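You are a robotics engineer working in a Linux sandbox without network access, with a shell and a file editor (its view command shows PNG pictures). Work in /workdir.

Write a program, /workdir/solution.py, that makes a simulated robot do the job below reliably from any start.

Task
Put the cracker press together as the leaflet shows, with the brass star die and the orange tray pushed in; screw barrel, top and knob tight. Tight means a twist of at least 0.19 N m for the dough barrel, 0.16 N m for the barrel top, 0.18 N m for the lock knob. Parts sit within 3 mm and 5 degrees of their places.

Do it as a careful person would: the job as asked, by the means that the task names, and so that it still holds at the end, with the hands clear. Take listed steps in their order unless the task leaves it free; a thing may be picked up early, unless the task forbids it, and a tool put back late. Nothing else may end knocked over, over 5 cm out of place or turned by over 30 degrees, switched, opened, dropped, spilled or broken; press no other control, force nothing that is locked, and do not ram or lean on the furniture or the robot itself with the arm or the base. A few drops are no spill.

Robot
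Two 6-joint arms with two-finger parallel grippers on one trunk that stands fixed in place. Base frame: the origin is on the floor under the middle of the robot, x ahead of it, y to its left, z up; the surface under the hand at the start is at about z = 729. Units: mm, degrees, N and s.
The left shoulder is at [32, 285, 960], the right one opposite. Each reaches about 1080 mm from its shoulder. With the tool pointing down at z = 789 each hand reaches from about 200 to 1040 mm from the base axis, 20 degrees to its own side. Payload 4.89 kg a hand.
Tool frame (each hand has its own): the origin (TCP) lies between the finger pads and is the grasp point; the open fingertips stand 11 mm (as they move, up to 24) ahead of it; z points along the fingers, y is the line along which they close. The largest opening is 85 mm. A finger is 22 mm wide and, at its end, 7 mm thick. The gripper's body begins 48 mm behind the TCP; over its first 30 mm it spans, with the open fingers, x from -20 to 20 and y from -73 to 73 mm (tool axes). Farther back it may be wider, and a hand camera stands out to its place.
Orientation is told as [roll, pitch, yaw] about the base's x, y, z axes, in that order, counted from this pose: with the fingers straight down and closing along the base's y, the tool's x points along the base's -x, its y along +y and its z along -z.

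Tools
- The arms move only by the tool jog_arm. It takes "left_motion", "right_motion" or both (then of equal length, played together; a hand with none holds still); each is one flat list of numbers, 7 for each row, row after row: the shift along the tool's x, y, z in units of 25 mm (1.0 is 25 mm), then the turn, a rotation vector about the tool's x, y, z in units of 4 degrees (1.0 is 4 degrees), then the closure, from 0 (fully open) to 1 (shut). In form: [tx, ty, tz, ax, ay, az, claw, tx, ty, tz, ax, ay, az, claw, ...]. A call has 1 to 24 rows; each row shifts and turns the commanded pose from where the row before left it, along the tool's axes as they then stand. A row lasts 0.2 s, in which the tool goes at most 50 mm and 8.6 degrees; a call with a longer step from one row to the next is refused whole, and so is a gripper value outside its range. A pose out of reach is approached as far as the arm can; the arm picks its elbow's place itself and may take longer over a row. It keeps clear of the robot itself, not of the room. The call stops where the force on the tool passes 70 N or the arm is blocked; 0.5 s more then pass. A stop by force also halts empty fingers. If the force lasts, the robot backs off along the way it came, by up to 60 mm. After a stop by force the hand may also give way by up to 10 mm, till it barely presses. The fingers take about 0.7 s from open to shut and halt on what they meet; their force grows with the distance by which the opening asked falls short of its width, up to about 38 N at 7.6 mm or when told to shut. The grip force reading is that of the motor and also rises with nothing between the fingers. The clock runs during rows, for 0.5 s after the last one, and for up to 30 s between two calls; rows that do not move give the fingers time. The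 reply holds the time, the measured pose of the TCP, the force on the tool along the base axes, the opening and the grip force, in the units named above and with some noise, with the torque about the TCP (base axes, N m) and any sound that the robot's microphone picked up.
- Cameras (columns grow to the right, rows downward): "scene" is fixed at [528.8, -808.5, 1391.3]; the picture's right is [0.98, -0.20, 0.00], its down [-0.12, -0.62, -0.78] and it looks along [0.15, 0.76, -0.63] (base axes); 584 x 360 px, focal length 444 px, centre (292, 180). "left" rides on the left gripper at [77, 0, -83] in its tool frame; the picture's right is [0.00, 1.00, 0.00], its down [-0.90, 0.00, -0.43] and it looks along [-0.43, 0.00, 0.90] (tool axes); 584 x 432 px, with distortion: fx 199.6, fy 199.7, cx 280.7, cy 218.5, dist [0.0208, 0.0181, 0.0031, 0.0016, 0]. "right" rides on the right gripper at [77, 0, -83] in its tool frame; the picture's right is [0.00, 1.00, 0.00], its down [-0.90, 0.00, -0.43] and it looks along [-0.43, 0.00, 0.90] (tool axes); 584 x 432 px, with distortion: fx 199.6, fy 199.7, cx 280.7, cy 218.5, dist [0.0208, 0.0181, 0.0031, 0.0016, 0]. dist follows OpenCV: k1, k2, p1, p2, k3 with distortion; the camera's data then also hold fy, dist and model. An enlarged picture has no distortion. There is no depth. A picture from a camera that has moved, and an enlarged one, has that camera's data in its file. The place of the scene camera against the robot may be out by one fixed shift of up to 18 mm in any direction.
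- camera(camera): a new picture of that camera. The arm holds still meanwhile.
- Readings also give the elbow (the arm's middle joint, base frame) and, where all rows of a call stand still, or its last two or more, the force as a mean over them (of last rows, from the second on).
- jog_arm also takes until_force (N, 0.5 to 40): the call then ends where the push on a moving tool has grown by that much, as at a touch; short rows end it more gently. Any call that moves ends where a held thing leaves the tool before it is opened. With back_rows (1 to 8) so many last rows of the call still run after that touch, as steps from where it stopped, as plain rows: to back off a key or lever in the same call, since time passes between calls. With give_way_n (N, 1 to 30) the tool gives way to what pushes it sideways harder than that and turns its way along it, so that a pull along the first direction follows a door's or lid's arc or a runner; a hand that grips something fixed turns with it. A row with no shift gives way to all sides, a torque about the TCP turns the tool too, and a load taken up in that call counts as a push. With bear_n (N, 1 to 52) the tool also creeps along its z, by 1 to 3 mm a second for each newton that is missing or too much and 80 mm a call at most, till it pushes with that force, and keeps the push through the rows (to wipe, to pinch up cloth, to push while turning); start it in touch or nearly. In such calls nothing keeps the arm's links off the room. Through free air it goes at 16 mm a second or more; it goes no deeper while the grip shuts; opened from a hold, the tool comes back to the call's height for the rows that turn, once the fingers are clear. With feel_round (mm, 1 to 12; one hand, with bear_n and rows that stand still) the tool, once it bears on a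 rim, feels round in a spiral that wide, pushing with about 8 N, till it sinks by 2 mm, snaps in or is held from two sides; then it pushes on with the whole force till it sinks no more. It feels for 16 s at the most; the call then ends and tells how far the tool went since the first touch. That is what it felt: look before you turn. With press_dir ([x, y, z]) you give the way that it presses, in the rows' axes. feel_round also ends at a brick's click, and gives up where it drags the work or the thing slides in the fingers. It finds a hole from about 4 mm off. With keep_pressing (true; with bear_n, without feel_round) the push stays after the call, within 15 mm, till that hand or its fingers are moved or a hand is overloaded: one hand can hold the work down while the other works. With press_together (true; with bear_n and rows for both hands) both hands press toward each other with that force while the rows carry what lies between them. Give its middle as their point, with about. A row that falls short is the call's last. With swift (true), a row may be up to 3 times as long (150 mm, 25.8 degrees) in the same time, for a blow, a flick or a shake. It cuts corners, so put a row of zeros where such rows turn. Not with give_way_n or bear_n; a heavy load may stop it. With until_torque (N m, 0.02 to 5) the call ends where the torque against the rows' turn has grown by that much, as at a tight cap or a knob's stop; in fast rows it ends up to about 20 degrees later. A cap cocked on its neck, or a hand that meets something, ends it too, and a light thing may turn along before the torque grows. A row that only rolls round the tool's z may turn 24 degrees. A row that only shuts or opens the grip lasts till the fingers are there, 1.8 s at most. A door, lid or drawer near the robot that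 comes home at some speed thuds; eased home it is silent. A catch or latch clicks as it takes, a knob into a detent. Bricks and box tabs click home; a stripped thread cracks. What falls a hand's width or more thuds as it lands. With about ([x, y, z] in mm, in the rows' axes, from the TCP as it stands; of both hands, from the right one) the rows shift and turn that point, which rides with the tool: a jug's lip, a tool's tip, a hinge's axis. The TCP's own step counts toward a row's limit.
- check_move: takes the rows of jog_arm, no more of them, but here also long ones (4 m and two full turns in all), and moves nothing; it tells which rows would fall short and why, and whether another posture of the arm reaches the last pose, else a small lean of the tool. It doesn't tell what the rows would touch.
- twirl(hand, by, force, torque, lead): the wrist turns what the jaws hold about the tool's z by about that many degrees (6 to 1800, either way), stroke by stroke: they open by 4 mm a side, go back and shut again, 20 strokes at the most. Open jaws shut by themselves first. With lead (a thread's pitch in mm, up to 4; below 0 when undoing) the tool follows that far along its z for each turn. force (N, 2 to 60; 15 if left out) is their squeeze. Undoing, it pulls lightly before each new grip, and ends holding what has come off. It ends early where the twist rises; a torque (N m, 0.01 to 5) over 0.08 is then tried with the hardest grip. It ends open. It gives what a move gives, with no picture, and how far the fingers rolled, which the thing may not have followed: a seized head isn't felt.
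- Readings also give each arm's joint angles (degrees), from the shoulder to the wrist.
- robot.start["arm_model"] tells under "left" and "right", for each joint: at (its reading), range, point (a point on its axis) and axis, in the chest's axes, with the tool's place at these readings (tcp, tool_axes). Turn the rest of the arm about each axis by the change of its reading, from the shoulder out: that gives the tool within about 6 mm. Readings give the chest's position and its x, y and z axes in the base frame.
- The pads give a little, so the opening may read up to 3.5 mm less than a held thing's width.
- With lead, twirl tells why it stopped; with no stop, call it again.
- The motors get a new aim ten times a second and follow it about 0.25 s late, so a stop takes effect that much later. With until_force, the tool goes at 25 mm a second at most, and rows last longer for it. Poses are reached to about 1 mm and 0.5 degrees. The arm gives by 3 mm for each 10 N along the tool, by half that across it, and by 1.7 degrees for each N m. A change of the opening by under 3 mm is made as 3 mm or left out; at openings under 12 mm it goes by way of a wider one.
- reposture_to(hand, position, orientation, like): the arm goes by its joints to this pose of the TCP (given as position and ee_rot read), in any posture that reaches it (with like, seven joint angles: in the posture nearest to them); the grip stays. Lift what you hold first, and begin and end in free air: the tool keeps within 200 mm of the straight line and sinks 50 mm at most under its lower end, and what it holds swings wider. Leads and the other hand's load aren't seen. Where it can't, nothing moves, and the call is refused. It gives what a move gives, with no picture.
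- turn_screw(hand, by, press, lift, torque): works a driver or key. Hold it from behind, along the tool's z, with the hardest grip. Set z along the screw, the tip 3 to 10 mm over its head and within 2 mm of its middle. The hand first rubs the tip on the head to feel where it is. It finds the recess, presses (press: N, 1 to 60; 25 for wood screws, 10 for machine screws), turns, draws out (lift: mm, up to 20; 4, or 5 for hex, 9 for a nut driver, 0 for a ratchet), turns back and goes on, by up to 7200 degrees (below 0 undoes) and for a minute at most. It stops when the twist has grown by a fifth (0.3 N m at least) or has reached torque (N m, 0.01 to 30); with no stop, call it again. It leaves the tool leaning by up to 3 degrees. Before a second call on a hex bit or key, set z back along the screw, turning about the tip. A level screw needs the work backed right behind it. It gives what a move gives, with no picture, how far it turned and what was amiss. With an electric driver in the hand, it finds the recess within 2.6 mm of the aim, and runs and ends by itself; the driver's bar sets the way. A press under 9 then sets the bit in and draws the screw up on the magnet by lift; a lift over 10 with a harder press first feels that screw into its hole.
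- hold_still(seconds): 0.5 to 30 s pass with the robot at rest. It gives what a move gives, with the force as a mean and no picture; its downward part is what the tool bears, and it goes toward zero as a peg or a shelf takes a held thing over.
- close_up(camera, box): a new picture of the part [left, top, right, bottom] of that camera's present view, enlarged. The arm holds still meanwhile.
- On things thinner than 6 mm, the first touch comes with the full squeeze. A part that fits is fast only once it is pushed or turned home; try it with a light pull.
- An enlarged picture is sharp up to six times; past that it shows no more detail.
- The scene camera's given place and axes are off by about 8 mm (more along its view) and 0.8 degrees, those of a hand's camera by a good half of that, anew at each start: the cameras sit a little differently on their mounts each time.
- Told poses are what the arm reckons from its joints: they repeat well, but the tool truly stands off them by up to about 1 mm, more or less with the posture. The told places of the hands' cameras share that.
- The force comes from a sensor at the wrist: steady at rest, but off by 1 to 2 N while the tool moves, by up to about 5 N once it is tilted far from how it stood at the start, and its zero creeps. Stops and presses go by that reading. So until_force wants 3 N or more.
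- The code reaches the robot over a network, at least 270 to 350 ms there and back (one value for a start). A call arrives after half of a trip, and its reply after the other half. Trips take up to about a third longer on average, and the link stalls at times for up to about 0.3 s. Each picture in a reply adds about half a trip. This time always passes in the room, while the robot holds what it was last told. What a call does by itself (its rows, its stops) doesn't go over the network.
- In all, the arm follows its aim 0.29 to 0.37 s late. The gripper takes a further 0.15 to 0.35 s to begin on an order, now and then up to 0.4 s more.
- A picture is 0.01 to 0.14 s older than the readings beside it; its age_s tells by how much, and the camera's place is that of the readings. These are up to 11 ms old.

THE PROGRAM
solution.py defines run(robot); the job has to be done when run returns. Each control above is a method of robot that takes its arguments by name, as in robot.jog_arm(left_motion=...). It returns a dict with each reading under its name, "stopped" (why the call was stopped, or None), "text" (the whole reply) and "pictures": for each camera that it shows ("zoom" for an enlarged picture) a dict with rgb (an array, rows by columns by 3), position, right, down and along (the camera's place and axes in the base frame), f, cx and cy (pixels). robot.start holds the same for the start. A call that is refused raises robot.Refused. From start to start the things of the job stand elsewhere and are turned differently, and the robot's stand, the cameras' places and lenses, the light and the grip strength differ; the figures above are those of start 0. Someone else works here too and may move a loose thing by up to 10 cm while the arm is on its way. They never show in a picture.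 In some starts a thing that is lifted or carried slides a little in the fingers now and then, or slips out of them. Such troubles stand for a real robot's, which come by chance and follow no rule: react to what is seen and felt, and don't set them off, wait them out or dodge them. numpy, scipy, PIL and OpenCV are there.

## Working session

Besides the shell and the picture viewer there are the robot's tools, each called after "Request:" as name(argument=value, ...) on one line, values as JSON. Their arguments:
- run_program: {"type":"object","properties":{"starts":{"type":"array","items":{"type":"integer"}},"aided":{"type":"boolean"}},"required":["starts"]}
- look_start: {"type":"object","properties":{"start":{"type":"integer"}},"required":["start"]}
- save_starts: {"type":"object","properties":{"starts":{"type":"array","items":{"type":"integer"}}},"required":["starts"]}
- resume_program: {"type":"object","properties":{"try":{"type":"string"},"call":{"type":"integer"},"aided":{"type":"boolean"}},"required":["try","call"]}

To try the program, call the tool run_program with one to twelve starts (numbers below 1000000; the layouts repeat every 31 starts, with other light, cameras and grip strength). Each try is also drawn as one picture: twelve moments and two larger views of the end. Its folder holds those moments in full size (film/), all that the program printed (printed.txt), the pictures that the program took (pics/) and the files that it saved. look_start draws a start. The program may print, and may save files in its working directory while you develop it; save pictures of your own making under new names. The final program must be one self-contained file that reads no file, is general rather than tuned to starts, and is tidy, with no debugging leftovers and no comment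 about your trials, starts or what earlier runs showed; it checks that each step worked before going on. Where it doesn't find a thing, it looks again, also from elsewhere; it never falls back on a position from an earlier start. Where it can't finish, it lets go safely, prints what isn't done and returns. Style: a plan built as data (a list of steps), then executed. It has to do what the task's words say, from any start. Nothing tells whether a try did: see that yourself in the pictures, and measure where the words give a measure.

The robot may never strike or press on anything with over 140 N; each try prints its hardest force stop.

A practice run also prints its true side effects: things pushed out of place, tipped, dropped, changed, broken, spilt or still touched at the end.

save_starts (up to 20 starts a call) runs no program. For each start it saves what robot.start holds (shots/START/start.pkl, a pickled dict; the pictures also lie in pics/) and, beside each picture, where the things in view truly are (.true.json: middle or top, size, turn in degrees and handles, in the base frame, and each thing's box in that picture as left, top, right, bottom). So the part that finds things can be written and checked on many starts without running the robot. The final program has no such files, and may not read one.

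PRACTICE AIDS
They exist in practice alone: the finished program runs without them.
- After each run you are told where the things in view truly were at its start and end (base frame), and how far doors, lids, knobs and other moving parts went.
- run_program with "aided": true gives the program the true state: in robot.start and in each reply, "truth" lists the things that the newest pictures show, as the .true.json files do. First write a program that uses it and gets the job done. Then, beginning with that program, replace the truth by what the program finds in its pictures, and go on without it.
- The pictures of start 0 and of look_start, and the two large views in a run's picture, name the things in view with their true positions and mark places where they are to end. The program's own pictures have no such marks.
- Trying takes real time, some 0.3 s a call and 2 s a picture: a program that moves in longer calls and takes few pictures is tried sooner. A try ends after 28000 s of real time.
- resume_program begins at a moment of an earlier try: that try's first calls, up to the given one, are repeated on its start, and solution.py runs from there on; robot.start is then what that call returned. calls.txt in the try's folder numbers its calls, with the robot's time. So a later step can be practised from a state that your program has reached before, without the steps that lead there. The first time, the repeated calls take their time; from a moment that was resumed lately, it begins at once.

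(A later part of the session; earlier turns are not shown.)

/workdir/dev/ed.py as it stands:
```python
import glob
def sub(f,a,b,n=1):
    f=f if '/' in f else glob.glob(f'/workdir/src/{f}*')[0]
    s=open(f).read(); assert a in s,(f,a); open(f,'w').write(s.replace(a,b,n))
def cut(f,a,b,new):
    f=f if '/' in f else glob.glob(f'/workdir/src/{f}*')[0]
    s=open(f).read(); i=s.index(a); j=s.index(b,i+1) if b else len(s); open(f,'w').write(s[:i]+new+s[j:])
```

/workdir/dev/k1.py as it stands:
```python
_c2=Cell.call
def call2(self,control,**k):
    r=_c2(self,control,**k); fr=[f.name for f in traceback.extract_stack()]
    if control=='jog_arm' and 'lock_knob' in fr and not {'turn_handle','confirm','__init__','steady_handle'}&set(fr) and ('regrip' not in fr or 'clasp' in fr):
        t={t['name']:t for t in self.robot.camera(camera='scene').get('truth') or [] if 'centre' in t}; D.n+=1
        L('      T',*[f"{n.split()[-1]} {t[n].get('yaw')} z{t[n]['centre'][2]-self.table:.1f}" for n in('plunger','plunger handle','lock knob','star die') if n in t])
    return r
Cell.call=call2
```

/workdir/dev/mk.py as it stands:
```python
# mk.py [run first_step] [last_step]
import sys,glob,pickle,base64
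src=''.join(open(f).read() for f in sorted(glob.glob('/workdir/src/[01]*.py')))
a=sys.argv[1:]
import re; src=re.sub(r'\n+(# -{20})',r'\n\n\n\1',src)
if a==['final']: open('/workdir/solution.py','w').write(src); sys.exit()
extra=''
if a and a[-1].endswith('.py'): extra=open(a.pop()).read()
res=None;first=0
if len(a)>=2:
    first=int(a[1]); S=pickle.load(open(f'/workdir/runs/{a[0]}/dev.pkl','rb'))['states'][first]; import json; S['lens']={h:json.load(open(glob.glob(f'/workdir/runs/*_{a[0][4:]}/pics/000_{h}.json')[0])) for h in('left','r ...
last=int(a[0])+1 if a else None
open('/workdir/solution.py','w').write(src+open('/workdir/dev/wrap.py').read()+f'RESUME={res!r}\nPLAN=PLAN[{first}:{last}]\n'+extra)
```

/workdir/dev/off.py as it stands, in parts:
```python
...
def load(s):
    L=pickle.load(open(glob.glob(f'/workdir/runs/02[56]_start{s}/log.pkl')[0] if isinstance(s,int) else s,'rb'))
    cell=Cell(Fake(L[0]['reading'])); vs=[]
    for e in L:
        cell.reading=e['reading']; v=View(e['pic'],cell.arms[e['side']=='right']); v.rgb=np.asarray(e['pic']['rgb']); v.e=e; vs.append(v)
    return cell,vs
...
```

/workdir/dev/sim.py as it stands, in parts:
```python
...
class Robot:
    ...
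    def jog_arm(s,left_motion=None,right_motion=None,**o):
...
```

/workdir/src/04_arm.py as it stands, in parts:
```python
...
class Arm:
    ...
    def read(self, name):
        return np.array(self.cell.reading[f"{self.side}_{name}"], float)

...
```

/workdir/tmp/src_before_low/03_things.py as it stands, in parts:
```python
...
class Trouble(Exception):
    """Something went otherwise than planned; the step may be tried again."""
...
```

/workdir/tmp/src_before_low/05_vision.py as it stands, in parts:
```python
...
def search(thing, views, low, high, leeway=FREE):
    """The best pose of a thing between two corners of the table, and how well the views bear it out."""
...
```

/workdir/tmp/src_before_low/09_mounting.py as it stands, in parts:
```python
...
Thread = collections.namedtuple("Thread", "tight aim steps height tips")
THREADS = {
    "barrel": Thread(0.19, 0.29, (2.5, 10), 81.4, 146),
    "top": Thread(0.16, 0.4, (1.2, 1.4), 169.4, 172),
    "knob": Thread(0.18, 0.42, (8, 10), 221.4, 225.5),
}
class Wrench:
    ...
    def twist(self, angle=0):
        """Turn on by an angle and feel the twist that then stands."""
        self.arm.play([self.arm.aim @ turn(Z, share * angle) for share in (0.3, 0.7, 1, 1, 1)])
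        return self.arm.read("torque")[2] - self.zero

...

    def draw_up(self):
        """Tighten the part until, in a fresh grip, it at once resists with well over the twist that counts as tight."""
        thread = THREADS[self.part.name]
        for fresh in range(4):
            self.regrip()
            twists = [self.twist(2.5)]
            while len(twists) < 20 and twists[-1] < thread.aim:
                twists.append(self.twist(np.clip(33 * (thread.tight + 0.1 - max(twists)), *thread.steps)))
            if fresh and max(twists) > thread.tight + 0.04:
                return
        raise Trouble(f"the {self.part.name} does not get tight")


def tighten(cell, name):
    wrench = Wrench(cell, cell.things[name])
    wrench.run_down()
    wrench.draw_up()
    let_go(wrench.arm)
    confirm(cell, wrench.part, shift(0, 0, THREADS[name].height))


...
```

Request:
run_program(starts=[243], aided=true)

```text
start 243: the program ran to its end; ended at 1923 s after 773 calls; force stops 0; side effects: none; picture: runs/058_start243/film.png
truly, at the start (base frame, mm): press stand middle [866.0, 5.0, 775.0], turned 153.0 degrees; catch tray middle [862.0, 303.0, 746.0], turned 40.0 degrees; star die middle [726.0, 169.0, 744.0], turned 0.0 degrees; plunger middle [821.0, 183.0, 803.0], turned -172.0 degrees; plunger handle middle [933.0, -160.0, 745.0], turned -177.0 degrees; dough barrel middle [961.0, -215.0, 759.0], turned 66.0 degrees; barrel top middle [677.0, -124.0, 747.0], turned 63.0 degrees; lock knob middle [852.0, -332.0, 741.0], turned 98.0 degrees; ribbon die middle [679.0, 275.0, 744.0], turned -68.0 degrees; press parts board middle [766.0, 225.0, 733.0], turned -93.0 degrees; press parts board middle [804.0, -217.0, 733.0], turned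 -93.0 degrees
truly, at the end (base frame, mm): press stand middle [803.0, 0.0, 775.0], turned 155.0 degrees; catch tray middle [801.0, 0.0, 750.0], turned 155.0 degrees; star die middle [793.0, -19.0, 824.0], turned 158.0 degrees; plunger middle [794.0, -18.0, 896.0], turned 138.0 degrees; plunger handle middle [794.0, -18.0, 942.0], turned -41.0 degrees; dough barrel middle [794.0, -18.0, 860.0], turned 5.0 degrees; barrel top middle [794.0, -18.0, 909.0], turned 178.0 degrees; lock knob middle [794.0, -18.0, 959.0], turned 172.0 degrees; ribbon die middle [679.0, 275.0, 744.0], turned -68.0 degrees
truly, parts that move: brown mailer left inner wall turns from 90 (shut) to 0 (open) degrees: 0 at the start, 0 to 0 on the way, 0 at the end; brown mailer left wall top turns from 90 (shut) to 0 (open) degrees: 0 at the start, 0 to 0 on the way, 0 at the end; brown mailer left front ear turns from 90 (shut) to 0 (open) degrees: -0 at the start, -0 to -0 on the way, -0 at the end; brown mailer left back ear turns from 90 (shut) to 0 (open) degrees: 0 at the start, 0 to 0 on the way, 0 at the end; brown mailer left lid wing turns from 90 (shut) to 0 (open) degrees: 0 at the start, 0 to 0 on the way, 0 at the end; brown mailer left outer wall turns from 90 (shut) to 0 (open) degrees: 0 at the start, 0 to 0 on the way, 0 at the end; brown mailer lid turns from 90 (shut) to 0 (open) degrees: -0 at the start, -0 to -0 on the way, -0 at the end; brown mailer back wall turns from 90 (shut) to 0 (open) degrees: -0 at the start, -0 to -0 on the way, -0 at the end
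slide the tray in: the tray slipped out of the fingers
The press is assembled.
```

```bash
cd /workdir && cat > dev/kn.py <<'EOF'
import sys,re
for run in sys.argv[1:]:
    L=open(f'/workdir/runs/{run}/log.txt').read().split('\n'); last=None; out=''
    for a,b in zip(L,L[1:]):
        if b.startswith('      T'):
            w=a.split(); v=[[float(x) for x in s.split()] for s in re.findall(r'\[(.*?)\]',a)[:3]]; tz=re.search(r'Tz (\S+)',a).group(1)
            t=dict((n,(float(y),z)) for n,y,z in re.findall(r'(\w+) (\S+) z(\S+)',b)); g=lambda n:t.get(n,(float('nan'),'?'))
            rel=(g('plunger')[0]-g('handle')[0]+45)%90-45; kn=(g('knob')[0]-g('plunger')[0])%360
            if w[3]!=last: out+='\n'+w[0]+' '+w[3]+':'
            last=w[3]; out+=f" [{v[1][2]:.0f} T{tz} F{v[2][2]:.0f} p{rel:.0f} k{kn:.0f} h{g('handle')[0]:.0f}]"
    print(run,out)
EOF
python dev/kn.py 058_start243
```

```text
058_start243 
592 grip.call2: [179 T0.01 F2 p1 k138 h-39]
594 spin.call2: [-141 T0.03 F3 p-7 k189 h-41]
600 grip.call2: [180 T0.0 F0 p-7 k189 h-41]
602 spin.call2: [-141 T0.03 F3 p-8 k230 h-41]
608 grip.call2: [180 T0.0 F1 p-8 k229 h-40]
610 spin.call2: [-141 T0.02 F4 p-8 k270 h-41]
616 grip.call2: [179 T-0.02 F1 p-7 k269 h-41]
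618 spin.call2: [-141 T0.04 F4 p-8 k310 h-41]
624 grip.call2: [180 T-0.01 F0 p-7 k310 h-41]
626 spin.call2: [-141 T0.03 F4 p-8 k350 h-41]
632 grip.call2: [180 T-0.01 F1 p-8 k351 h-41]
634 spin.call2: [-141 T0.04 F4 p-8 k30 h-41]
640 grip.call2: [180 T-0.01 F-0 p-7 k30 h-41]
642 spin.call2: [-62 T-0.04 F2 p-8 k148 h-35]
644 twist.call2: [-66 T0.01 F0 p-8 k149 h-40] [-70 T0.04 F1 p-7 k145 h-42] [-75 T0.07 F1 p-7 k140 h-42] [-80 T0.09 F1 p-8 k136 h-42]
656 grip.call2: [60 T0.02 F0 p-8 k136 h-41]
658 glide.call2: [60 T0.0 F-1 p-8 k136 h-41]
660 spin.call2: [139 T-0.04 F-1 p8 k182 h-36] [129 T0.01 F0 p2 k182 h-40]
664 lock_knob.call2: [129 T0.0 F7 p3 k182 h-41]
666 spin.call2: [101 T-0.02 F1 p1 k153 h-38]
672 grip.call2: [180 T0.0 F1 p1 k153 h-38]
674 twist.call2: [177 T0.01 F1 p1 k153 h-41] [168 T0.15 F1 p2 k151 h-44] [160 T0.08 F0 p2 k150 h-43] [152 T0.16 F0 p1 k149 h-43] [144 T0.25 F1 p1 k144 h-44] [137 T0.31 F1 p1 k139 h-45] [128 T0.21 F1 p1 k138 h-44] [120 T0.15 F0 p1 k137 h-43] [112 T0.1 F1 p1 k138 h-43] [105 T0.29 F1 p1 k137 h-44] [96 T0.23 F1 p1 k137 h-44] [88 T0.14 F1 p1 k136 h-43] [80 T0.13 F0 p1 k136 h-43] [72 T0.3 F1 p1 k136 h-45] [64 T0.21 F1 p1 k135 h-44] [56 T0.11 F2 p1 k135 h-43] [48 T0.16 F1 p1 k136 h-44] [40 T0.26 F2 p1 k135 h-45] [33 T0.21 F0 p0 k135 h-44] [24 T0.12 F2 p0 k135 h-43]
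718 grip.call2: [179 T-0.01 F0 p0 k135 h-40]
720 twist.call2: [177 T0.08 F1 p0 k135 h-42] [169 T0.1 F1 p1 k127 h-43] [161 T0.05 F1 p0 k123 h-42] [153 T0.12 F1 p0 k120 h-43] [145 T0.13 F1 p0 k111 h-43] [137 T0.16 F1 p0 k104 h-43] [129 T0.16 F1 p0 k96 h-43] [121 T0.17 F0 p0 k89 h-43] [113 T0.19 F1 p0 k82 h-44] [105 T0.19 F2 p0 k74 h-44] [97 T0.19 F1 p0 k67 h-44] [89 T0.21 F1 p-1 k60 h-44] [81 T0.25 F1 p0 k53 h-45] [73 T0.25 F1 p0 k46 h-45] [66 T0.26 F1 p-1 k39 h-45] [57 T0.23 F1 p-1 k36 h-45] [49 T0.17 F0 p-1 k36 h-44] [41 T0.04 F0 p-1 k36 h-43] [33 T0.22 F1 p-1 k35 h-45] [25 T0.25 F-0 p-1 k34 h-45]
760 grip.call2: [24 T0.0 F1 p-1 k34 h-41]
762 glide.call2: [24 T-0.01 F1 p-1 k34 h-41]
764 grip.call2: [-39 T0.26 F3 p-1 k34 h-41]
766 glide.call2: [-39 T0.34 F3 p-1 k34 h-41]
```

```bash
cd /workdir && grep '^660 ' runs/058_start243/log.txt | cut -c1-60; cat > solution.py <<'EOF'
def run(robot):
    c=1-18.5/85; h='right' if abs(robot.start['right_ee_rot'][1])<10 else 'left'
    def look(tag,r):
        t={t['name']:t for t in robot.camera(camera='scene')['truth'] if 'centre' in t}
        print(tag,r[h+'_ee_rot'][2],r[h+'_position'][2],'F',r[h+'_ft_force'],'T',r[h+'_torque'][2],'w',r[h+'_width'],r[h+'_grasp_force'],*[f"{n.split()[-1]} {t[n].get('yaw')} z{t[n]['centre'][2]:.1f}" for n in('plunger','plunger handle','lock knob') if n in t])
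    def spin(a,n,**o): look(f'spin {a}',robot.jog_arm(**{h+'_motion':[0,0,0,0,0,a/n/4,c]*n},**o))
    look('start',robot.start)
    for _ in range(4): spin(-20,4)
    spin(10,6); spin(0,8,bear_n=8); spin(93,24,bear_n=8,until_torque=0.1)
EOF
```

```text
660 1756s r spin.call2 14 [795.1 -18.8 250.6] [ -0.2   0.3 1
```

Request:
resume_program(try="057_start243", call=612, aided=true)

```text
start 243: the program ran to its end; ended at 1737 s after 15 calls; force stops 0; side effects: press knob is still touched; picture: runs/059_start243/film.png
truly, at the start (base frame, mm): press stand middle [866.0, 5.0, 775.0], turned 153.0 degrees; catch tray middle [862.0, 303.0, 746.0], turned 40.0 degrees; star die middle [726.0, 169.0, 744.0], turned 0.0 degrees; plunger middle [821.0, 183.0, 803.0], turned -172.0 degrees; plunger handle middle [933.0, -160.0, 745.0], turned -177.0 degrees; dough barrel middle [961.0, -215.0, 759.0], turned 66.0 degrees; barrel top middle [677.0, -124.0, 747.0], turned 63.0 degrees; lock knob middle [852.0, -332.0, 741.0], turned 98.0 degrees; ribbon die middle [679.0, 275.0, 744.0], turned -68.0 degrees; press parts board middle [766.0, 225.0, 733.0], turned -93.0 degrees; press parts board middle [804.0, -217.0, 733.0], turned -93.0 degrees
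truly, at the end (base frame, mm): press stand middle [802.0, 0.0, 775.0], turned 155.0 degrees; catch tray middle [801.0, 0.0, 750.0], turned 154.0 degrees; star die middle [793.0, -18.0, 824.0], turned 160.0 degrees; plunger middle [793.0, -18.0, 896.0], turned 141.0 degrees; plunger handle middle [793.0, -19.0, 942.0], turned -41.0 degrees; dough barrel middle [793.0, -18.0, 860.0], turned 23.0 degrees; barrel top middle [793.0, -18.0, 909.0], turned -35.0 degrees; lock knob middle [793.0, -19.0, 959.0], turned -62.0 degrees; press parts board middle [766.0, 225.0, 733.0], turned -93.0 degrees; press parts board middle [804.0, -217.0, 733.0], turned -93.0 degrees; ribbon die middle [679.0, 275.0, 744.0], turned -68.0 degrees; press leaflet middle [1120.0, -83.0, 862.0], turned -95.0 degrees
truly, parts that move: brown mailer left inner wall turns from 90 (shut) to 0 (open) degrees: 0 at the start, 0 to 0 on the way, 0 at the end; brown mailer left wall top turns from 90 (shut) to 0 (open) degrees: 0 at the start, 0 to 0 on the way, 0 at the end; brown mailer left front ear turns from 90 (shut) to 0 (open) degrees: -0 at the start, -0 to -0 on the way, -0 at the end; brown mailer left back ear turns from 90 (shut) to 0 (open) degrees: 0 at the start, 0 to 0 on the way, 0 at the end; brown mailer left lid wing turns from 90 (shut) to 0 (open) degrees: 0 at the start, 0 to 0 on the way, 0 at the end; brown mailer left outer wall turns from 90 (shut) to 0 (open) degrees: 0 at the start, 0 to 0 on the way, 0 at the end; brown mailer lid turns from 90 (shut) to 0 (open) degrees: -0 at the start, -0 to -0 on the way, -0 at the end; brown mailer back wall turns from 90 (shut) to 0 (open) degrees: -0 at the start, -0 to -0 on the way, -0 at the end
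start 59.7 979.2 F [0.8, 0.1, -1.8] T -0.01 w 27.2 15.3 plunger 129.0 z898.0 handle -43.0 z945.0 knob -75.0 z961.0
spin -20 79.4 979.0 F [0.2, 0.1, -0.5] T -0.01 w 27.2 15.8 plunger 138.0 z898.0 handle -39.0 z945.0 knob -55.0 z961.0
spin -20 99.4 978.9 F [0.7, 0.8, -1.0] T -0.03 w 27.2 15.9 plunger 149.0 z898.0 handle -38.0 z944.0 knob -35.0 z961.0
spin -20 119.5 979.3 F [0.8, 1.5, -1.1] T -0.02 w 27.2 16.0 plunger 149.0 z898.0 handle -39.0 z945.0 knob -15.0 z961.0
spin -20 139.3 978.8 F [0.9, 1.0, -0.9] T -0.03 w 27.2 16.4 plunger 149.0 z898.0 handle -38.0 z944.0 knob 5.0 z961.0
spin 10 129.7 978.8 F [1.0, 0.7, -0.9] T -0.01 w 27.2 16.4 plunger 140.0 z898.0 handle -43.0 z944.0 knob -5.0 z961.0
spin 0 129.7 977.0 F [-0.3, 0.5, 7.1] T 0.01 w 27.2 15.7 plunger 140.0 z896.0 handle -43.0 z942.0 knob -5.0 z959.0
spin 93 72.3 976.6 F [0.4, 0.4, 0.8] T -0.01 w 27.2 15.5 plunger 141.0 z896.0 handle -41.0 z942.0 knob -62.0 z959.0
```

```bash
cd /workdir && cat > solution.py <<'EOF'
def run(robot):
    c=1-18.5/85; h='right'
    def look(tag,r):
        t={t['name']:t for t in robot.camera(camera='scene')['truth'] if 'centre' in t}
        print(tag,r[h+'_ee_rot'][2],'F',r[h+'_ft_force'][2],'T',r[h+'_torque'][2],*[f"{t[n].get('yaw'):.0f}" for n in('plunger','plunger handle','lock knob') if n in t])
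    def spin(a,n,**o): look(f'{a}',robot.jog_arm(**{h+'_motion':[0,0,0,0,0,a/n/4,c]*n+[0,0,0,0,0,0,c]*2},**o))
    look('start',robot.start)
    for _ in range(12): spin(8,3)
EOF
```

```text
(no output)
```

Request:
resume_program(try="057_start243", call=621, aided=true)

```text
start 243: the program ran to its end; ended at 1770 s after 25 calls; force stops 0; side effects: press handle is still touched; press knob is still touched; picture: runs/060_start243/film.png
truly, at the start (base frame, mm): press stand middle [866.0, 5.0, 775.0], turned 153.0 degrees; catch tray middle [862.0, 303.0, 746.0], turned 40.0 degrees; star die middle [726.0, 169.0, 744.0], turned 0.0 degrees; plunger middle [821.0, 183.0, 803.0], turned -172.0 degrees; plunger handle middle [933.0, -160.0, 745.0], turned -177.0 degrees; dough barrel middle [961.0, -215.0, 759.0], turned 66.0 degrees; barrel top middle [677.0, -124.0, 747.0], turned 63.0 degrees; lock knob middle [852.0, -332.0, 741.0], turned 98.0 degrees; ribbon die middle [679.0, 275.0, 744.0], turned -68.0 degrees; press parts board middle [766.0, 225.0, 733.0], turned -93.0 degrees; press parts board middle [804.0, -217.0, 733.0], turned -93.0 degrees
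truly, at the end (base frame, mm): press stand middle [802.0, 0.0, 775.0], turned 155.0 degrees; catch tray middle [801.0, 0.0, 750.0], turned 154.0 degrees; plunger middle [793.0, -19.0, 896.0], turned 135.0 degrees; plunger handle middle [793.0, -19.0, 942.0], turned -46.0 degrees; dough barrel middle [793.0, -18.0, 860.0], turned 23.0 degrees; barrel top middle [793.0, -18.0, 909.0], turned -35.0 degrees; lock knob middle [793.0, -19.0, 959.0], turned -81.0 degrees; press parts board middle [766.0, 225.0, 733.0], turned -93.0 degrees; press parts board middle [804.0, -217.0, 733.0], turned -93.0 degrees; ribbon die middle [679.0, 275.0, 744.0], turned -68.0 degrees; press leaflet middle [1120.0, -83.0, 862.0], turned -95.0 degrees
start 179.5 F 1.0 T -0.01 141 -40 -62
8 171.5 F 0.7 T 0.15 136 -45 -69
8 163.4 F 0.4 T 0.11 136 -45 -69
8 155.4 F 0.3 T 0.15 136 -45 -70
8 147.6 F 0.9 T 0.23 135 -46 -76
8 139.8 F 0.7 T 0.23 135 -46 -80
8 131.7 F 1.4 T 0.18 135 -45 -79
8 123.5 F 1.3 T 0.09 136 -44 -78
8 115.6 F 1.0 T 0.15 136 -45 -79
8 107.8 F 0.4 T 0.23 135 -46 -80
8 99.4 F 1.1 T 0.16 135 -45 -80
8 91.4 F 0.6 T 0.05 136 -44 -79
8 83.4 F 0.1 T 0.2 135 -46 -81
```

Request:
resume_program(try="057_start243", call=646, aided=true)

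```text
start 243: the program ran to its end; ended at 1820 s after 25 calls; force stops 0; side effects: press handle is still touched; press knob is still touched; picture: runs/061_start243/film.png
truly, at the start (base frame, mm): press stand middle [866.0, 5.0, 775.0], turned 153.0 degrees; catch tray middle [862.0, 303.0, 746.0], turned 40.0 degrees; star die middle [726.0, 169.0, 744.0], turned 0.0 degrees; plunger middle [821.0, 183.0, 803.0], turned -172.0 degrees; plunger handle middle [933.0, -160.0, 745.0], turned -177.0 degrees; dough barrel middle [961.0, -215.0, 759.0], turned 66.0 degrees; barrel top middle [677.0, -124.0, 747.0], turned 63.0 degrees; lock knob middle [852.0, -332.0, 741.0], turned 98.0 degrees; ribbon die middle [679.0, 275.0, 744.0], turned -68.0 degrees; press parts board middle [766.0, 225.0, 733.0], turned -93.0 degrees; press parts board middle [804.0, -217.0, 733.0], turned -93.0 degrees
truly, at the end (base frame, mm): press stand middle [802.0, 0.0, 775.0], turned 155.0 degrees; catch tray middle [801.0, 0.0, 750.0], turned 154.0 degrees; plunger middle [793.0, -18.0, 896.0], turned 126.0 degrees; plunger handle middle [793.0, -19.0, 942.0], turned -46.0 degrees; dough barrel middle [793.0, -18.0, 860.0], turned 23.0 degrees; barrel top middle [793.0, -18.0, 909.0], turned -35.0 degrees; lock knob middle [793.0, -19.0, 959.0], turned -169.0 degrees; press parts board middle [766.0, 225.0, 733.0], turned -93.0 degrees; press parts board middle [804.0, -217.0, 733.0], turned -93.0 degrees; ribbon die middle [679.0, 275.0, 744.0], turned -68.0 degrees; press leaflet middle [1120.0, -83.0, 862.0], turned -95.0 degrees
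start 179.2 F 1.3 T 0.0 130 -42 -87
8 171.2 F 0.5 T 0.1 128 -44 -95
8 163.5 F 0.5 T 0.11 128 -44 -103
8 155.6 F 0.8 T 0.11 128 -44 -111
8 147.5 F 0.2 T 0.13 128 -44 -119
8 139.2 F 0.3 T 0.04 128 -44 -119
8 131.6 F 0.3 T 0.15 127 -45 -124
8 123.3 F 0.2 T 0.16 127 -45 -132
8 115.5 F 0.5 T 0.17 127 -45 -140
8 107.7 F 0.9 T 0.2 127 -45 -147
8 99.5 F 0.8 T 0.19 127 -45 -154
8 91.5 F 0.6 T 0.23 126 -45 -162
8 83.7 F 0.6 T 0.24 126 -46 -169
```

```bash
cd /workdir && cat > solution.py <<'EOF'
def run(robot):
    c=1-18.5/85; h='right'
    def look(tag,r):
        t={t['name']:t for t in robot.camera(camera='scene')['truth'] if 'centre' in t}
        p,ha,k=[t[n]['yaw'] for n in('plunger','plunger handle','lock knob')]
        print(f"[{tag} T{r[h+'_torque'][2]} p{(p-ha+45)%90-45:.0f} k{(k-p)%360:.0f}]",end=' ')
    def spin(a,n,**o): look(f'{a}',robot.jog_arm(**{h+'_motion':[0,0,0,0,0,a/n/4,c]*n+[0,0,0,0,0,0,c]*2},**o))
    def regrip(a):
        robot.jog_arm(right_motion=[0,0,0,0,0,0,.52]); robot.jog_arm(right_motion=[0,0,0,0,0,-a/12,.52]*3+[0,0,0,0,0,0,.52]*10); print(); look('re',robot.jog_arm(right_motion=[0,0,0,0,0,0,c]))
    look('start',robot.start)
    for n in 2,2,3,3,3,10:
        for _ in range(n): spin(8,3)
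        regrip(8*n)
EOF
```

```text
(no output)
```

Request:
resume_program(try="057_start243", call=621, aided=true)

```text
start 243: the program crashed; ended at 1838 s after 69 calls; force stops 0; side effects: none; picture: runs/062_start243/film.png
truly, at the start (base frame, mm): press stand middle [866.0, 5.0, 775.0], turned 153.0 degrees; catch tray middle [862.0, 303.0, 746.0], turned 40.0 degrees; star die middle [726.0, 169.0, 744.0], turned 0.0 degrees; plunger middle [821.0, 183.0, 803.0], turned -172.0 degrees; plunger handle middle [933.0, -160.0, 745.0], turned -177.0 degrees; dough barrel middle [961.0, -215.0, 759.0], turned 66.0 degrees; barrel top middle [677.0, -124.0, 747.0], turned 63.0 degrees; lock knob middle [852.0, -332.0, 741.0], turned 98.0 degrees; ribbon die middle [679.0, 275.0, 744.0], turned -68.0 degrees; press parts board middle [766.0, 225.0, 733.0], turned -93.0 degrees; press parts board middle [804.0, -217.0, 733.0], turned -93.0 degrees
truly, at the end (base frame, mm): press stand middle [802.0, 0.0, 775.0], turned 155.0 degrees; catch tray middle [801.0, 0.0, 750.0], turned 154.0 degrees; plunger middle [793.0, -18.0, 896.0], turned 135.0 degrees; plunger handle middle [792.0, -19.0, 942.0], turned -44.0 degrees; dough barrel middle [793.0, -18.0, 860.0], turned 22.0 degrees; barrel top middle [793.0, -18.0, 909.0], turned -35.0 degrees; lock knob middle [793.0, -18.0, 959.0], turned 180.0 degrees; press parts board middle [766.0, 225.0, 733.0], turned -93.0 degrees; press parts board middle [804.0, -217.0, 733.0], turned -93.0 degrees; press leaflet middle [1120.0, -83.0, 862.0], turned -95.0 degrees
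[start T-0.01 p1 k157] [8 T0.15 p1 k155] [8 T0.11 p1 k155] 
[re T0.0 p1 k154] [8 T0.19 p1 k152] [8 T0.13 p1 k152] 
[re T0.0 p1 k152] [8 T0.06 p0 k145] [8 T0.08 p0 k137] [8 T0.11 p1 k129] 
[re T0.0 p1 k129] [8 T0.11 p1 k122] [8 T0.12 p1 k114] [8 T0.13 p0 k107] 
[re T0.01 p0 k107] [8 T0.04 p0 k107] [8 T0.15 p0 k103] [8 T0.15 p0 k96] 
[re T-0.01 p0 k95] [8 T0.16 p0 k91] [8 T0.2 p0 k83] [8 T0.17 p0 k82] [8 T0.03 p0 k82] [8 T0.19 p0 k81] [8 T0.21 p0 k73] [8 T0.22 p0 k65] [8 T0.26 p-1 k59] [8 T0.26 p-1 k51] [8 T0.27 p-1 k44] Traceback (most recent call last):
  File "<frozen runpy>", line 203, in _run_module_as_main
  File "<frozen runpy>", line 88, in _run_code
  File "solution.py", line 13, in run
    regrip(8*n)
    ~~~~~~^^^^^
  File "solution.py", line 9, in regrip
    robot.jog_arm(right_motion=[0,0,0,0,0,0,.52]); robot.jog_arm(right_motion=[0,0,0,0,0,-a/12,.52]*3+[0,0,0,0,0,0,.52]*10); print(); look('re',robot.jog_arm(right_motion=[0,0,0,0,0,0,c]))
                                                   ~~~~~~~~~~~~~^^^^^^^^^^^^^^^^^^^^^^^^^^^^^^^^^^^^^^^^^^^^^^^^^^^^^^^^^^^
           ~~~~~~~~~~~~^^
Refused: row 1 steps farther than a row can; nothing moved
```

```bash
cd /workdir && python - <<'EOF'
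s=open('solution.py').read()
s=s[:s.index('    for n in 2,2')]+'''    for _ in range(6): spin(8,3)
    look('open',robot.jog_arm(right_motion=[0,0,0,0,0,0,.52]))
    look('wait',robot.hold_still(seconds=3))
'''
open('solution.py','w').write(s)
EOF
```

```text
(no output)
```

Request:
resume_program(try="057_start243", call=637, aided=true)

```text
start 243: the program ran to its end; ended at 1793 s after 17 calls; force stops 0; side effects: none; picture: runs/063_start243/film.png
truly, at the start (base frame, mm): press stand middle [866.0, 5.0, 775.0], turned 153.0 degrees; catch tray middle [862.0, 303.0, 746.0], turned 40.0 degrees; star die middle [726.0, 169.0, 744.0], turned 0.0 degrees; plunger middle [821.0, 183.0, 803.0], turned -172.0 degrees; plunger handle middle [933.0, -160.0, 745.0], turned -177.0 degrees; dough barrel middle [961.0, -215.0, 759.0], turned 66.0 degrees; barrel top middle [677.0, -124.0, 747.0], turned 63.0 degrees; lock knob middle [852.0, -332.0, 741.0], turned 98.0 degrees; ribbon die middle [679.0, 275.0, 744.0], turned -68.0 degrees; press parts board middle [766.0, 225.0, 733.0], turned -93.0 degrees; press parts board middle [804.0, -217.0, 733.0], turned -93.0 degrees
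truly, at the end (base frame, mm): press stand middle [802.0, 0.0, 775.0], turned 155.0 degrees; catch tray middle [801.0, 0.0, 750.0], turned 154.0 degrees; plunger middle [793.0, -18.0, 896.0], turned 130.0 degrees; plunger handle middle [793.0, -18.0, 942.0], turned -42.0 degrees; dough barrel middle [793.0, -18.0, 860.0], turned 22.0 degrees; barrel top middle [793.0, -18.0, 909.0], turned -35.0 degrees; lock knob middle [793.0, -18.0, 959.0], turned -88.0 degrees; press parts board middle [766.0, 225.0, 733.0], turned -93.0 degrees; press parts board middle [804.0, -217.0, 733.0], turned -93.0 degrees; press leaflet middle [1120.0, -83.0, 862.0], turned -95.0 degrees
[start T0.14 p-8 k143] [8 T0.04 p-8 k144] [8 T0.26 p-8 k143] [8 T0.2 p-7 k142] [8 T0.13 p-7 k142] [8 T0.08 p-8 k142] [8 T0.25 p-8 k143] [open T0.01 p-8 k142] [wait T0.01 p-8 k142]
```

```bash
cd /workdir && cat > /tmp/e.py <<'EOF'
exec(open('/workdir/dev/ed.py').read())
sub('09','''    def draw_up(self):''','''    def bed_down(self):
        """Seat the part by light turns, letting go after each, so that what it clamps is not dragged along."""
        for _ in range(3):
            self.regrip()
            for _ in range(4):
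                if self.twist(6) > THREADS[self.part.name].tight:
                    break

    def draw_up(self):''')
sub('09','''until_torque=0.1)
    wrench.draw_up()''','''until_torque=0.1)
    wrench.bed_down()
    wrench.draw_up()''')
sub('09','Thread(0.18, 0.42,','Thread(0.18, 0.36,')
EOF
python /tmp/e.py; python - <<'EOF'
import pickle,glob
for r in sorted(glob.glob('/workdir/runs/05[3-6]*')):
    S=pickle.load(open(r+'/dev.pkl','rb'))['states']
    if 11 in S: print(r.split('/')[-1],S[11]['n'],end='; ')
EOF
python dev/mk.py 056_start233 11 11 dev/k1.py
```

```text
053_start10 499; 053_start22 629; 053_start26 441; 053_start27 489; 053_start28 463; 053_start29 524; 054_start217 472; 054_start218 536; 054_start219 538; 054_start221 448; 054_start222 457; 055_start224 490; 055_start226 449; 055_start228 622; 055_start229 452; 056_start230 521; 056_start231 561; 056_start232 453; 056_start233 448; 056_start234 456; 056_start235 549; resume 056_start233 call 448
```

Request:
resume_program(try="056_start233", call=448, aided=true)

```text
start 233: the program ran to its end; ended at 1689 s after 229 calls; force stops 0; side effects: none; picture: runs/064_start233/film.png
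truly, at the start (base frame, mm): press stand middle [688.0, -40.0, 771.0], turned -170.0 degrees; catch tray middle [836.0, 292.0, 741.0], turned 32.0 degrees; star die middle [695.0, 153.0, 740.0], turned -126.0 degrees; plunger middle [781.0, 144.0, 799.0], turned 170.0 degrees; plunger handle middle [823.0, -339.0, 741.0], turned -1.0 degrees; dough barrel middle [665.0, -229.0, 759.0], turned 157.0 degrees; barrel top middle [677.0, -356.0, 744.0], turned 137.0 degrees; lock knob middle [589.0, -257.0, 742.0], turned -177.0 degrees; press parts board middle [726.0, -284.0, 729.0], turned -98.0 degrees; brown mailer left inner wall middle [674.0, -569.0, 727.0], turned to 0.0 degrees (shut 90.0, open 0.0); ribbon die middle [676.0, 259.0, 740.0], turned -80.0 degrees; brown mailer left wall top middle [674.0, -598.0, 727.0], turned to 0.0 degrees (shut 90.0, open 0.0); press parts board middle [751.0, 193.0, 729.0], turned -105.0 degrees; brown mailer left outer wall middle [673.0, -628.0, 727.0], turned to 0.0 degrees (shut 90.0, open 0.0); brown mailer left back ear middle [760.0, -632.0, 727.0], turned to 0.0 degrees (shut 90.0, open 0.0); brown mailer left front ear middle [586.0, -630.0, 727.0], turned to -0.0 degrees (shut 90.0, open 0.0)
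truly, at the end (base frame, mm): press stand middle [685.0, -60.0, 771.0], turned -170.0 degrees; catch tray middle [686.0, -61.0, 746.0], turned -169.0 degrees; star die middle [689.0, -80.0, 820.0], turned -50.0 degrees; plunger middle [689.0, -79.0, 892.0], turned 126.0 degrees; plunger handle middle [689.0, -79.0, 938.0], turned 127.0 degrees; dough barrel middle [689.0, -79.0, 856.0], turned 170.0 degrees; barrel top middle [689.0, -79.0, 905.0], turned -152.0 degrees; lock knob middle [689.0, -79.0, 955.0], turned 157.0 degrees; ribbon die middle [676.0, 260.0, 740.0], turned -80.0 degrees
truly, parts that move: brown mailer left inner wall turns from 90 (shut) to 0 (open) degrees: 0 at the start, 0 to 0 on the way, 0 at the end; brown mailer left wall top turns from 90 (shut) to 0 (open) degrees: 0 at the start, 0 to 0 on the way, 0 at the end; brown mailer left outer wall turns from 90 (shut) to 0 (open) degrees: 0 at the start, 0 to 0 on the way, 0 at the end; brown mailer left back ear turns from 90 (shut) to 0 (open) degrees: 0 at the start, 0 to 0 on the way, 0 at the end; brown mailer left front ear turns from 90 (shut) to 0 (open) degrees: -0 at the start, -0 to -0 on the way, -0 at the end; brown mailer left lid wing turns from 90 (shut) to 0 (open) degrees: 0 at the start, 0 to 0 on the way, 0 at the end; brown mailer lid turns from 90 (shut) to 0 (open) degrees: -0 at the start, -0 to -0 on the way, -0 at the end
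The press is assembled.
```

```bash
cd /workdir && python dev/kn.py 064_start233 | tail -18
```

```text
573 glide.call2: [58 T0.01 F-2 p-8 k157 h127]
575 spin.call2: [138 T-0.01 F-2 p8 k217 h131] [128 T0.02 F-2 p2 k217 h127]
579 lock_knob.call2: [128 T0.02 F7 p2 k217 h127]
581 spin.call2: [89 T0.02 F-0 p2 k177 h129]
587 grip.call2: [178 T0.01 F-0 p2 k177 h129]
589 twist.call2: [172 T0.16 F0 p2 k175 h125] [166 T0.2 F-0 p1 k172 h125]
597 grip.call2: [178 T0.01 F1 p2 k172 h126]
599 twist.call2: [172 T0.1 F-0 p1 k167 h126] [166 T0.09 F-0 p1 k161 h126] [160 T0.1 F-0 p1 k155 h126] [154 T0.11 F-1 p2 k149 h125]
611 grip.call2: [178 T0.02 F-0 p2 k149 h126]
613 twist.call2: [172 T0.13 F0 p1 k144 h126] [166 T0.13 F-0 p1 k138 h126] [160 T0.15 F-0 p1 k133 h125] [154 T0.16 F0 p1 k127 h125]
625 grip.call2: [178 T0.01 F-1 p1 k126 h127]
627 twist.call2: [175 T0.17 F-1 p1 k126 h125] [167 T0.16 F-0 p1 k118 h125] [159 T0.17 F-1 p1 k110 h125] [152 T0.2 F-1 p1 k102 h125] [144 T0.22 F-1 p0 k95 h125] [135 T0.23 F-0 p0 k87 h125] [128 T0.26 F-1 p0 k79 h125] [119 T0.27 F-1 p0 k71 h125] [112 T0.27 F-0 p0 k64 h124] [104 T0.31 F-0 p0 k56 h124] [96 T0.33 F-1 p-1 k49 h124] [88 T0.35 F-1 p-1 k42 h124] [80 T0.38 F0 p0 k34 h123]
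657 grip.call2: [177 T0.02 F-0 p0 k33 h126]
659 twist.call2: [175 T0.19 F-0 p-1 k34 h125] [167 T0.38 F-0 p-1 k31 h123]
663 grip.call2: [167 T0.02 F-0 p-1 k31 h127]
665 glide.call2: [167 T0.01 F-1 p-1 k31 h127]
667 grip.call2: [-50 T-0.04 F-2 p-1 k31 h127]
669 glide.call2: [-50 T0.06 F-2 p-1 k31 h127]
```

```bash
cd /workdir && grep -n 'bed_down\|Thread(0.18' src/09*.py && python dev/mk.py 058_start243 11 13 dev/k1.py
```

```text
212:    "knob": Thread(0.18, 0.36, (8, 10), 221.4, 225.5),
274:    def bed_down(self):
352:    wrench.bed_down()
resume 058_start243 call 533
```

Request:
resume_program(try="058_start243", call=533, aided=true)

```text
start 243: the program ran to its end; ended at 2101 s after 325 calls; force stops 0; side effects: none; picture: runs/065_start243/film.png
truly, at the start (base frame, mm): press stand middle [866.0, 5.0, 775.0], turned 153.0 degrees; catch tray middle [862.0, 303.0, 746.0], turned 40.0 degrees; star die middle [726.0, 169.0, 744.0], turned 0.0 degrees; plunger middle [821.0, 183.0, 803.0], turned -172.0 degrees; plunger handle middle [933.0, -160.0, 745.0], turned -177.0 degrees; dough barrel middle [961.0, -215.0, 759.0], turned 66.0 degrees; barrel top middle [677.0, -124.0, 747.0], turned 63.0 degrees; lock knob middle [852.0, -332.0, 741.0], turned 98.0 degrees; ribbon die middle [679.0, 275.0, 744.0], turned -68.0 degrees; press parts board middle [766.0, 225.0, 733.0], turned -93.0 degrees; press parts board middle [804.0, -217.0, 733.0], turned -93.0 degrees
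truly, at the end (base frame, mm): press stand middle [803.0, 0.0, 775.0], turned 155.0 degrees; catch tray middle [801.0, 0.0, 750.0], turned 155.0 degrees; star die middle [793.0, -19.0, 824.0], turned 158.0 degrees; plunger middle [794.0, -18.0, 896.0], turned 154.0 degrees; plunger handle middle [794.0, -18.0, 942.0], turned -26.0 degrees; dough barrel middle [794.0, -18.0, 860.0], turned 5.0 degrees; barrel top middle [794.0, -18.0, 909.0], turned 178.0 degrees; lock knob middle [794.0, -18.0, 959.0], turned -174.0 degrees; ribbon die middle [679.0, 275.0, 744.0], turned -68.0 degrees
truly, parts that move: brown mailer left inner wall turns from 90 (shut) to 0 (open) degrees: 0 at the start, 0 to 0 on the way, 0 at the end; brown mailer left wall top turns from 90 (shut) to 0 (open) degrees: 0 at the start, 0 to 0 on the way, 0 at the end; brown mailer left front ear turns from 90 (shut) to 0 (open) degrees: -0 at the start, -0 to -0 on the way, -0 at the end; brown mailer left back ear turns from 90 (shut) to 0 (open) degrees: 0 at the start, 0 to 0 on the way, 0 at the end; brown mailer left lid wing turns from 90 (shut) to 0 (open) degrees: 0 at the start, 0 to 0 on the way, 0 at the end; brown mailer left outer wall turns from 90 (shut) to 0 (open) degrees: 0 at the start, 0 to 0 on the way, 0 at the end; brown mailer lid turns from 90 (shut) to 0 (open) degrees: -0 at the start, -0 to -0 on the way, -0 at the end; brown mailer back wall turns from 90 (shut) to 0 (open) degrees: -0 at the start, -0 to -0 on the way, -0 at the end
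The press is assembled.
```

```bash
cd /workdir && python dev/kn.py $(ls runs | tail -1) | tail -18 | head -14
```

```text
653 glide.call2: [59 T0.0 F-1 p-8 k148 h-40]
655 spin.call2: [139 T-0.03 F-0 p8 k208 h-36] [130 T0.01 F-2 p3 k208 h-41]
659 lock_knob.call2: [130 T0.01 F8 p3 k208 h-41]
661 spin.call2: [72 T-0.01 F0 p1 k155 h-39]
667 grip.call2: [180 T0.0 F0 p6 k144 h-37]
669 twist.call2: [174 T0.07 F1 p6 k143 h-42] [168 T0.07 F0 p6 k137 h-42] [162 T0.09 F1 p6 k131 h-42] [155 T0.11 F0 p6 k126 h-43]
681 grip.call2: [179 T0.0 F1 p6 k125 h-41]
683 twist.call2: [174 T0.1 F1 p5 k122 h-42] [168 T0.12 F1 p5 k116 h-42] [161 T0.13 F1 p6 k109 h-43] [156 T0.14 F1 p6 k103 h-43]
695 grip.call2: [179 T0.0 F0 p5 k104 h-41]
697 twist.call2: [173 T0.07 F1 p5 k104 h-42] [168 T0.15 F1 p5 k100 h-43] [162 T0.15 F1 p5 k95 h-43] [156 T0.17 F1 p5 k89 h-43]
709 grip.call2: [179 T0.01 F0 p5 k88 h-41]
711 twist.call2: [177 T0.16 F0 p5 k88 h-43] [169 T0.19 F0 p5 k81 h-44] [161 T0.17 F1 p5 k79 h-44] [153 T0.11 F0 p5 k78 h-43] [145 T0.14 F1 p5 k78 h-43] [137 T0.21 F1 p5 k72 h-44] [129 T0.22 F1 p5 k64 h-44] [121 T0.23 F1 p4 k58 h-44] [113 T0.28 F1 p4 k51 h-44] [106 T0.29 F1 p4 k43 h-44] [97 T0.25 F1 p4 k39 h-44] [89 T0.18 F1 p4 k39 h-43] [81 T0.11 F1 p4 k39 h-43] [73 T0.2 F0 p4 k39 h-44] [65 T0.3 F2 p4 k36 h-45] [57 T0.2 F0 p3 k36 h-44] [49 T0.15 F1 p3 k35 h-43] [41 T0.16 F1 p3 k35 h-43] [33 T0.27 F0 p3 k35 h-45] [25 T0.23 F2 p2 k35 h-44]
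755 grip.call2: [179 T0.0 F1 p2 k35 h-40]
757 twist.call2: [177 T0.13 F1 p2 k34 h-42] [169 T0.14 F1 p2 k35 h-43] [161 T0.05 F1 p3 k34 h-43] [153 T0.25 F1 p3 k34 h-45] [145 T0.2 F1 p2 k34 h-44] [137 T0.12 F2 p2 k34 h-43] [129 T0.09 F1 p2 k34 h-43] [121 T0.26 F0 p1 k34 h-44] [113 T0.18 F1 p2 k33 h-44] [105 T0.11 F0 p2 k33 h-43] [97 T0.14 F0 p1 k33 h-43] [89 T0.24 F0 p1 k33 h-44] [81 T0.17 F1 p1 k32 h-43] [73 T0.09 F1 p1 k33 h-43] [65 T0.16 F1 p1 k33 h-44] [57 T0.24 F1 p1 k32 h-44] [49 T0.18 F1 p1 k32 h-44] [41 T0.09 F1 p0 k33 h-43] [33 T0.17 F0 p1 k32 h-44] [25 T0.23 F1 p1 k32 h-45]
```

```bash
cd /workdir && cat > /tmp/e.py <<'EOF'
exec(open('/workdir/dev/ed.py').read())
cut('09','    def draw_up(self):','\n\ndef tighten','''    def stroke(self):
        """In a fresh grip, turn on until the twist is as aimed for or the fingers slip; returns the greatest twist."""
        thread = THREADS[self.part.name]
        self.regrip()
        twist = most = self.twist(2.5)
        for _ in range(19):
            if twist >= thread.aim or most > max(1.4 * twist, thread.tight + 0.06):
                break
            twist = self.twist(np.clip(33 * (thread.tight + 0.1 - most), *thread.steps))
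            most = max(most, twist)
        return most

    def draw_up(self):
        """Tighten the part until it still resists with well over the twist that counts as tight when gripped anew."""
        self.stroke()
        if not any(self.stroke() > THREADS[self.part.name].tight + 0.04 for _ in range(3)):
            raise Trouble(f"the {self.part.name} does not get tight")
''')
EOF
python /tmp/e.py; python - <<'EOF'
import glob,re
# would the slip rule have cut any barrel or top stroke short?
for f in sorted(glob.glob('/workdir/runs/05[3-8]*/log.txt')):
    step=None; cur=[]; out={}
    for l in open(f):
        if l.startswith('== '): step=int(l.split()[1])
        if 'draw_up.twist' in l: cur.append(float(re.search(r'Tz (\S+)',l).group(1)))
        elif cur and step in(4,7): out.setdefault(step,[]).append(cur); cur=[]
        else: cur=[]
    print(f.split('start')[1][:-8],*[f"{s}:"+'/'.join(f"{max(c)}({len(c)}){'!'*any(max(c[:i+1])>max(1.4*c[i],(.25 if s==4 else .22)) for i in range(len(c)))}" for c in v) for s,v in out.items()],end=' | ')
EOF
python dev/mk.py 058_start243 11 11 dev/k1.py
```

```text
10 4:0.32(4)/0.34(1) 7:0.49(18)/0.49(5)! | 22 4:0.28(4)/0.32(3) 7:0.51(12)/0.46(1) | 26 4:0.3(4)/0.32(1) 7:0.68(15)/0.61(1) | 27 4:0.32(4)/0.36(1) 7:0.45(20)!/0.55(1) | 28 4:0.28(4)/0.31(4) 7:0.63(14)/0.6(1) | 29 4:0.31(4)/0.33(1) 7:0.45(15)/0.93(1) | 217 4:0.3(3)/0.34(2) 7:0.58(20)/0.58(1) | 218 4:0.27(8)/0.29(1) 7:0.29(20)/0.51(1) | 219 4:0.32(6)/0.34(6)! 7:0.53(11)/0.5(10)! | 220 4:0.28(4)/0.29(6) 7:0.48(17)/0.57(14) | 221 4:0.37(1)/0.36(1) 7:0.52(17)/1.07(1) | 222 4:0.29(4)/0.32(5) 7:0.45(20)/0.6(1) | 223 4:0.31(4)/0.33(1) 7:0.49(18)/0.43(1) | 224 4:0.35(1)/0.35(1) 7:0.61(12)/0.58(1) | 225 | 226 4:0.29(2)/0.34(2) 7:0.36(20)/0.85(1) | 228 4:0.29(5)/0.33(5) 7:0.37(20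)/0.58(1) | 229 4:0.33(1)/0.33(1) 7:0.7(12)/0.72(1) | 230 4:0.28(2)/0.29(2) 7:0.42(20)/0.45(2) | 231 4:0.33(2)/0.32(1) 7:0.36(20)/0.47(8) | 232 4:0.32(4)/0.34(1) 7:0.49(17)/1.25(1) | 233 4:0.3(4)/0.32(1) 7:0.59(20)/0.54(1) | 234 4:0.34(1)/0.32(1) 7:0.47(14)/0.79(1) | 235 4:0.31(4)/0.32(1) 7:0.66(18)/0.79(1) | 243 | resume 058_start243 call 533
```

Request:
resume_program(try="058_start243", call=533, aided=true)

```text
start 243: the program ran to its end; ended at 1955 s after 265 calls; force stops 0; side effects: none; picture: runs/066_start243/film.png
truly, at the start (base frame, mm): press stand middle [866.0, 5.0, 775.0], turned 153.0 degrees; catch tray middle [862.0, 303.0, 746.0], turned 40.0 degrees; star die middle [726.0, 169.0, 744.0], turned 0.0 degrees; plunger middle [821.0, 183.0, 803.0], turned -172.0 degrees; plunger handle middle [933.0, -160.0, 745.0], turned -177.0 degrees; dough barrel middle [961.0, -215.0, 759.0], turned 66.0 degrees; barrel top middle [677.0, -124.0, 747.0], turned 63.0 degrees; lock knob middle [852.0, -332.0, 741.0], turned 98.0 degrees; ribbon die middle [679.0, 275.0, 744.0], turned -68.0 degrees; press parts board middle [766.0, 225.0, 733.0], turned -93.0 degrees; press parts board middle [804.0, -217.0, 733.0], turned -93.0 degrees
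truly, at the end (base frame, mm): press stand middle [803.0, 0.0, 775.0], turned 155.0 degrees; catch tray middle [801.0, 0.0, 750.0], turned 155.0 degrees; plunger middle [794.0, -18.0, 896.0], turned 133.0 degrees; plunger handle middle [794.0, -18.0, 942.0], turned -40.0 degrees; dough barrel middle [794.0, -18.0, 860.0], turned 5.0 degrees; barrel top middle [794.0, -18.0, 909.0], turned 178.0 degrees; lock knob middle [794.0, -18.0, 959.0], turned 139.0 degrees; ribbon die middle [679.0, 275.0, 744.0], turned -68.0 degrees
truly, parts that move: brown mailer left inner wall turns from 90 (shut) to 0 (open) degrees: 0 at the start, 0 to 0 on the way, 0 at the end; brown mailer left wall top turns from 90 (shut) to 0 (open) degrees: 0 at the start, 0 to 0 on the way, 0 at the end
The press is assembled.
```

```bash
cd /workdir && python dev/kn.py $(ls runs | tail -1) | tail -16 | head -12
```

```text
665 lock_knob.call2: [130 T-0.01 F8 p-1 k187 h-41]
667 spin.call2: [96 T-0.01 F1 p-2 k154 h-40]
673 grip.call2: [179 T0.0 F1 p-3 k154 h-39]
675 twist.call2: [174 T0.15 F1 p-2 k151 h-43] [168 T0.2 F1 p-3 k148 h-43]
683 grip.call2: [179 T0.01 F1 p-2 k147 h-41]
685 twist.call2: [174 T0.06 F1 p-3 k143 h-42] [167 T0.06 F1 p-3 k137 h-42] [162 T0.08 F0 p-3 k131 h-42] [155 T0.11 F1 p-3 k125 h-42]
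697 grip.call2: [180 T0.01 F0 p-4 k126 h-41]
699 twist.call2: [173 T0.09 F-0 p-3 k120 h-42] [167 T0.12 F0 p-3 k115 h-43] [162 T0.14 F0 p-3 k109 h-43] [156 T0.15 F1 p-3 k103 h-43]
711 grip.call2: [180 T0.01 F1 p-4 k103 h-41]
713 twist.call2: [177 T0.16 F1 p-3 k102 h-43] [169 T0.13 F1 p-3 k99 h-43] [161 T0.01 F0 p-3 k98 h-42] [153 T0.17 F1 p-4 k95 h-43] [145 T0.18 F0 p-4 k87 h-43] [137 T0.2 F1 p-4 k81 h-44] [129 T0.19 F1 p-4 k73 h-44] [121 T0.22 F1 p-4 k65 h-44] [113 T0.25 F1 p-4 k58 h-44] [105 T0.27 F1 p-5 k51 h-44] [98 T0.29 F0 p-4 k44 h-45] [89 T0.26 F2 p-4 k40 h-45] [81 T0.2 F1 p-5 k40 h-44]
743 grip.call2: [179 T0.01 F0 p-5 k41 h-41]
745 twist.call2: [177 T0.12 F0 p-4 k39 h-43] [169 T0.12 F2 p-5 k39 h-43] [161 T0.05 F1 p-5 k39 h-42] [153 T0.18 F0 p-5 k38 h-44] [145 T0.17 F0 p-5 k31 h-44] [137 T0.19 F1 p-5 k23 h-44] [129 T0.2 F0 p-5 k20 h-44] [121 T0.17 F1 p-6 k19 h-43] [113 T0.11 F0 p-5 k18 h-43] [105 T0.14 F1 p-6 k18 h-43] [97 T0.23 F0 p-6 k16 h-44] [89 T0.17 F0 p-5 k14 h-44] [81 T0.12 F0 p-6 k13 h-43] [73 T0.04 F1 p-7 k13 h-42] [65 T0.19 F1 p-6 k12 h-44] [57 T0.19 F0 p-7 k10 h-44] [49 T0.16 F0 p-6 k9 h-44] [41 T0.11 F1 p-6 k8 h-43] [33 T0.14 F0 p-6 k8 h-44] [25 T0.21 F0 p-7 k7 h-44]
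```

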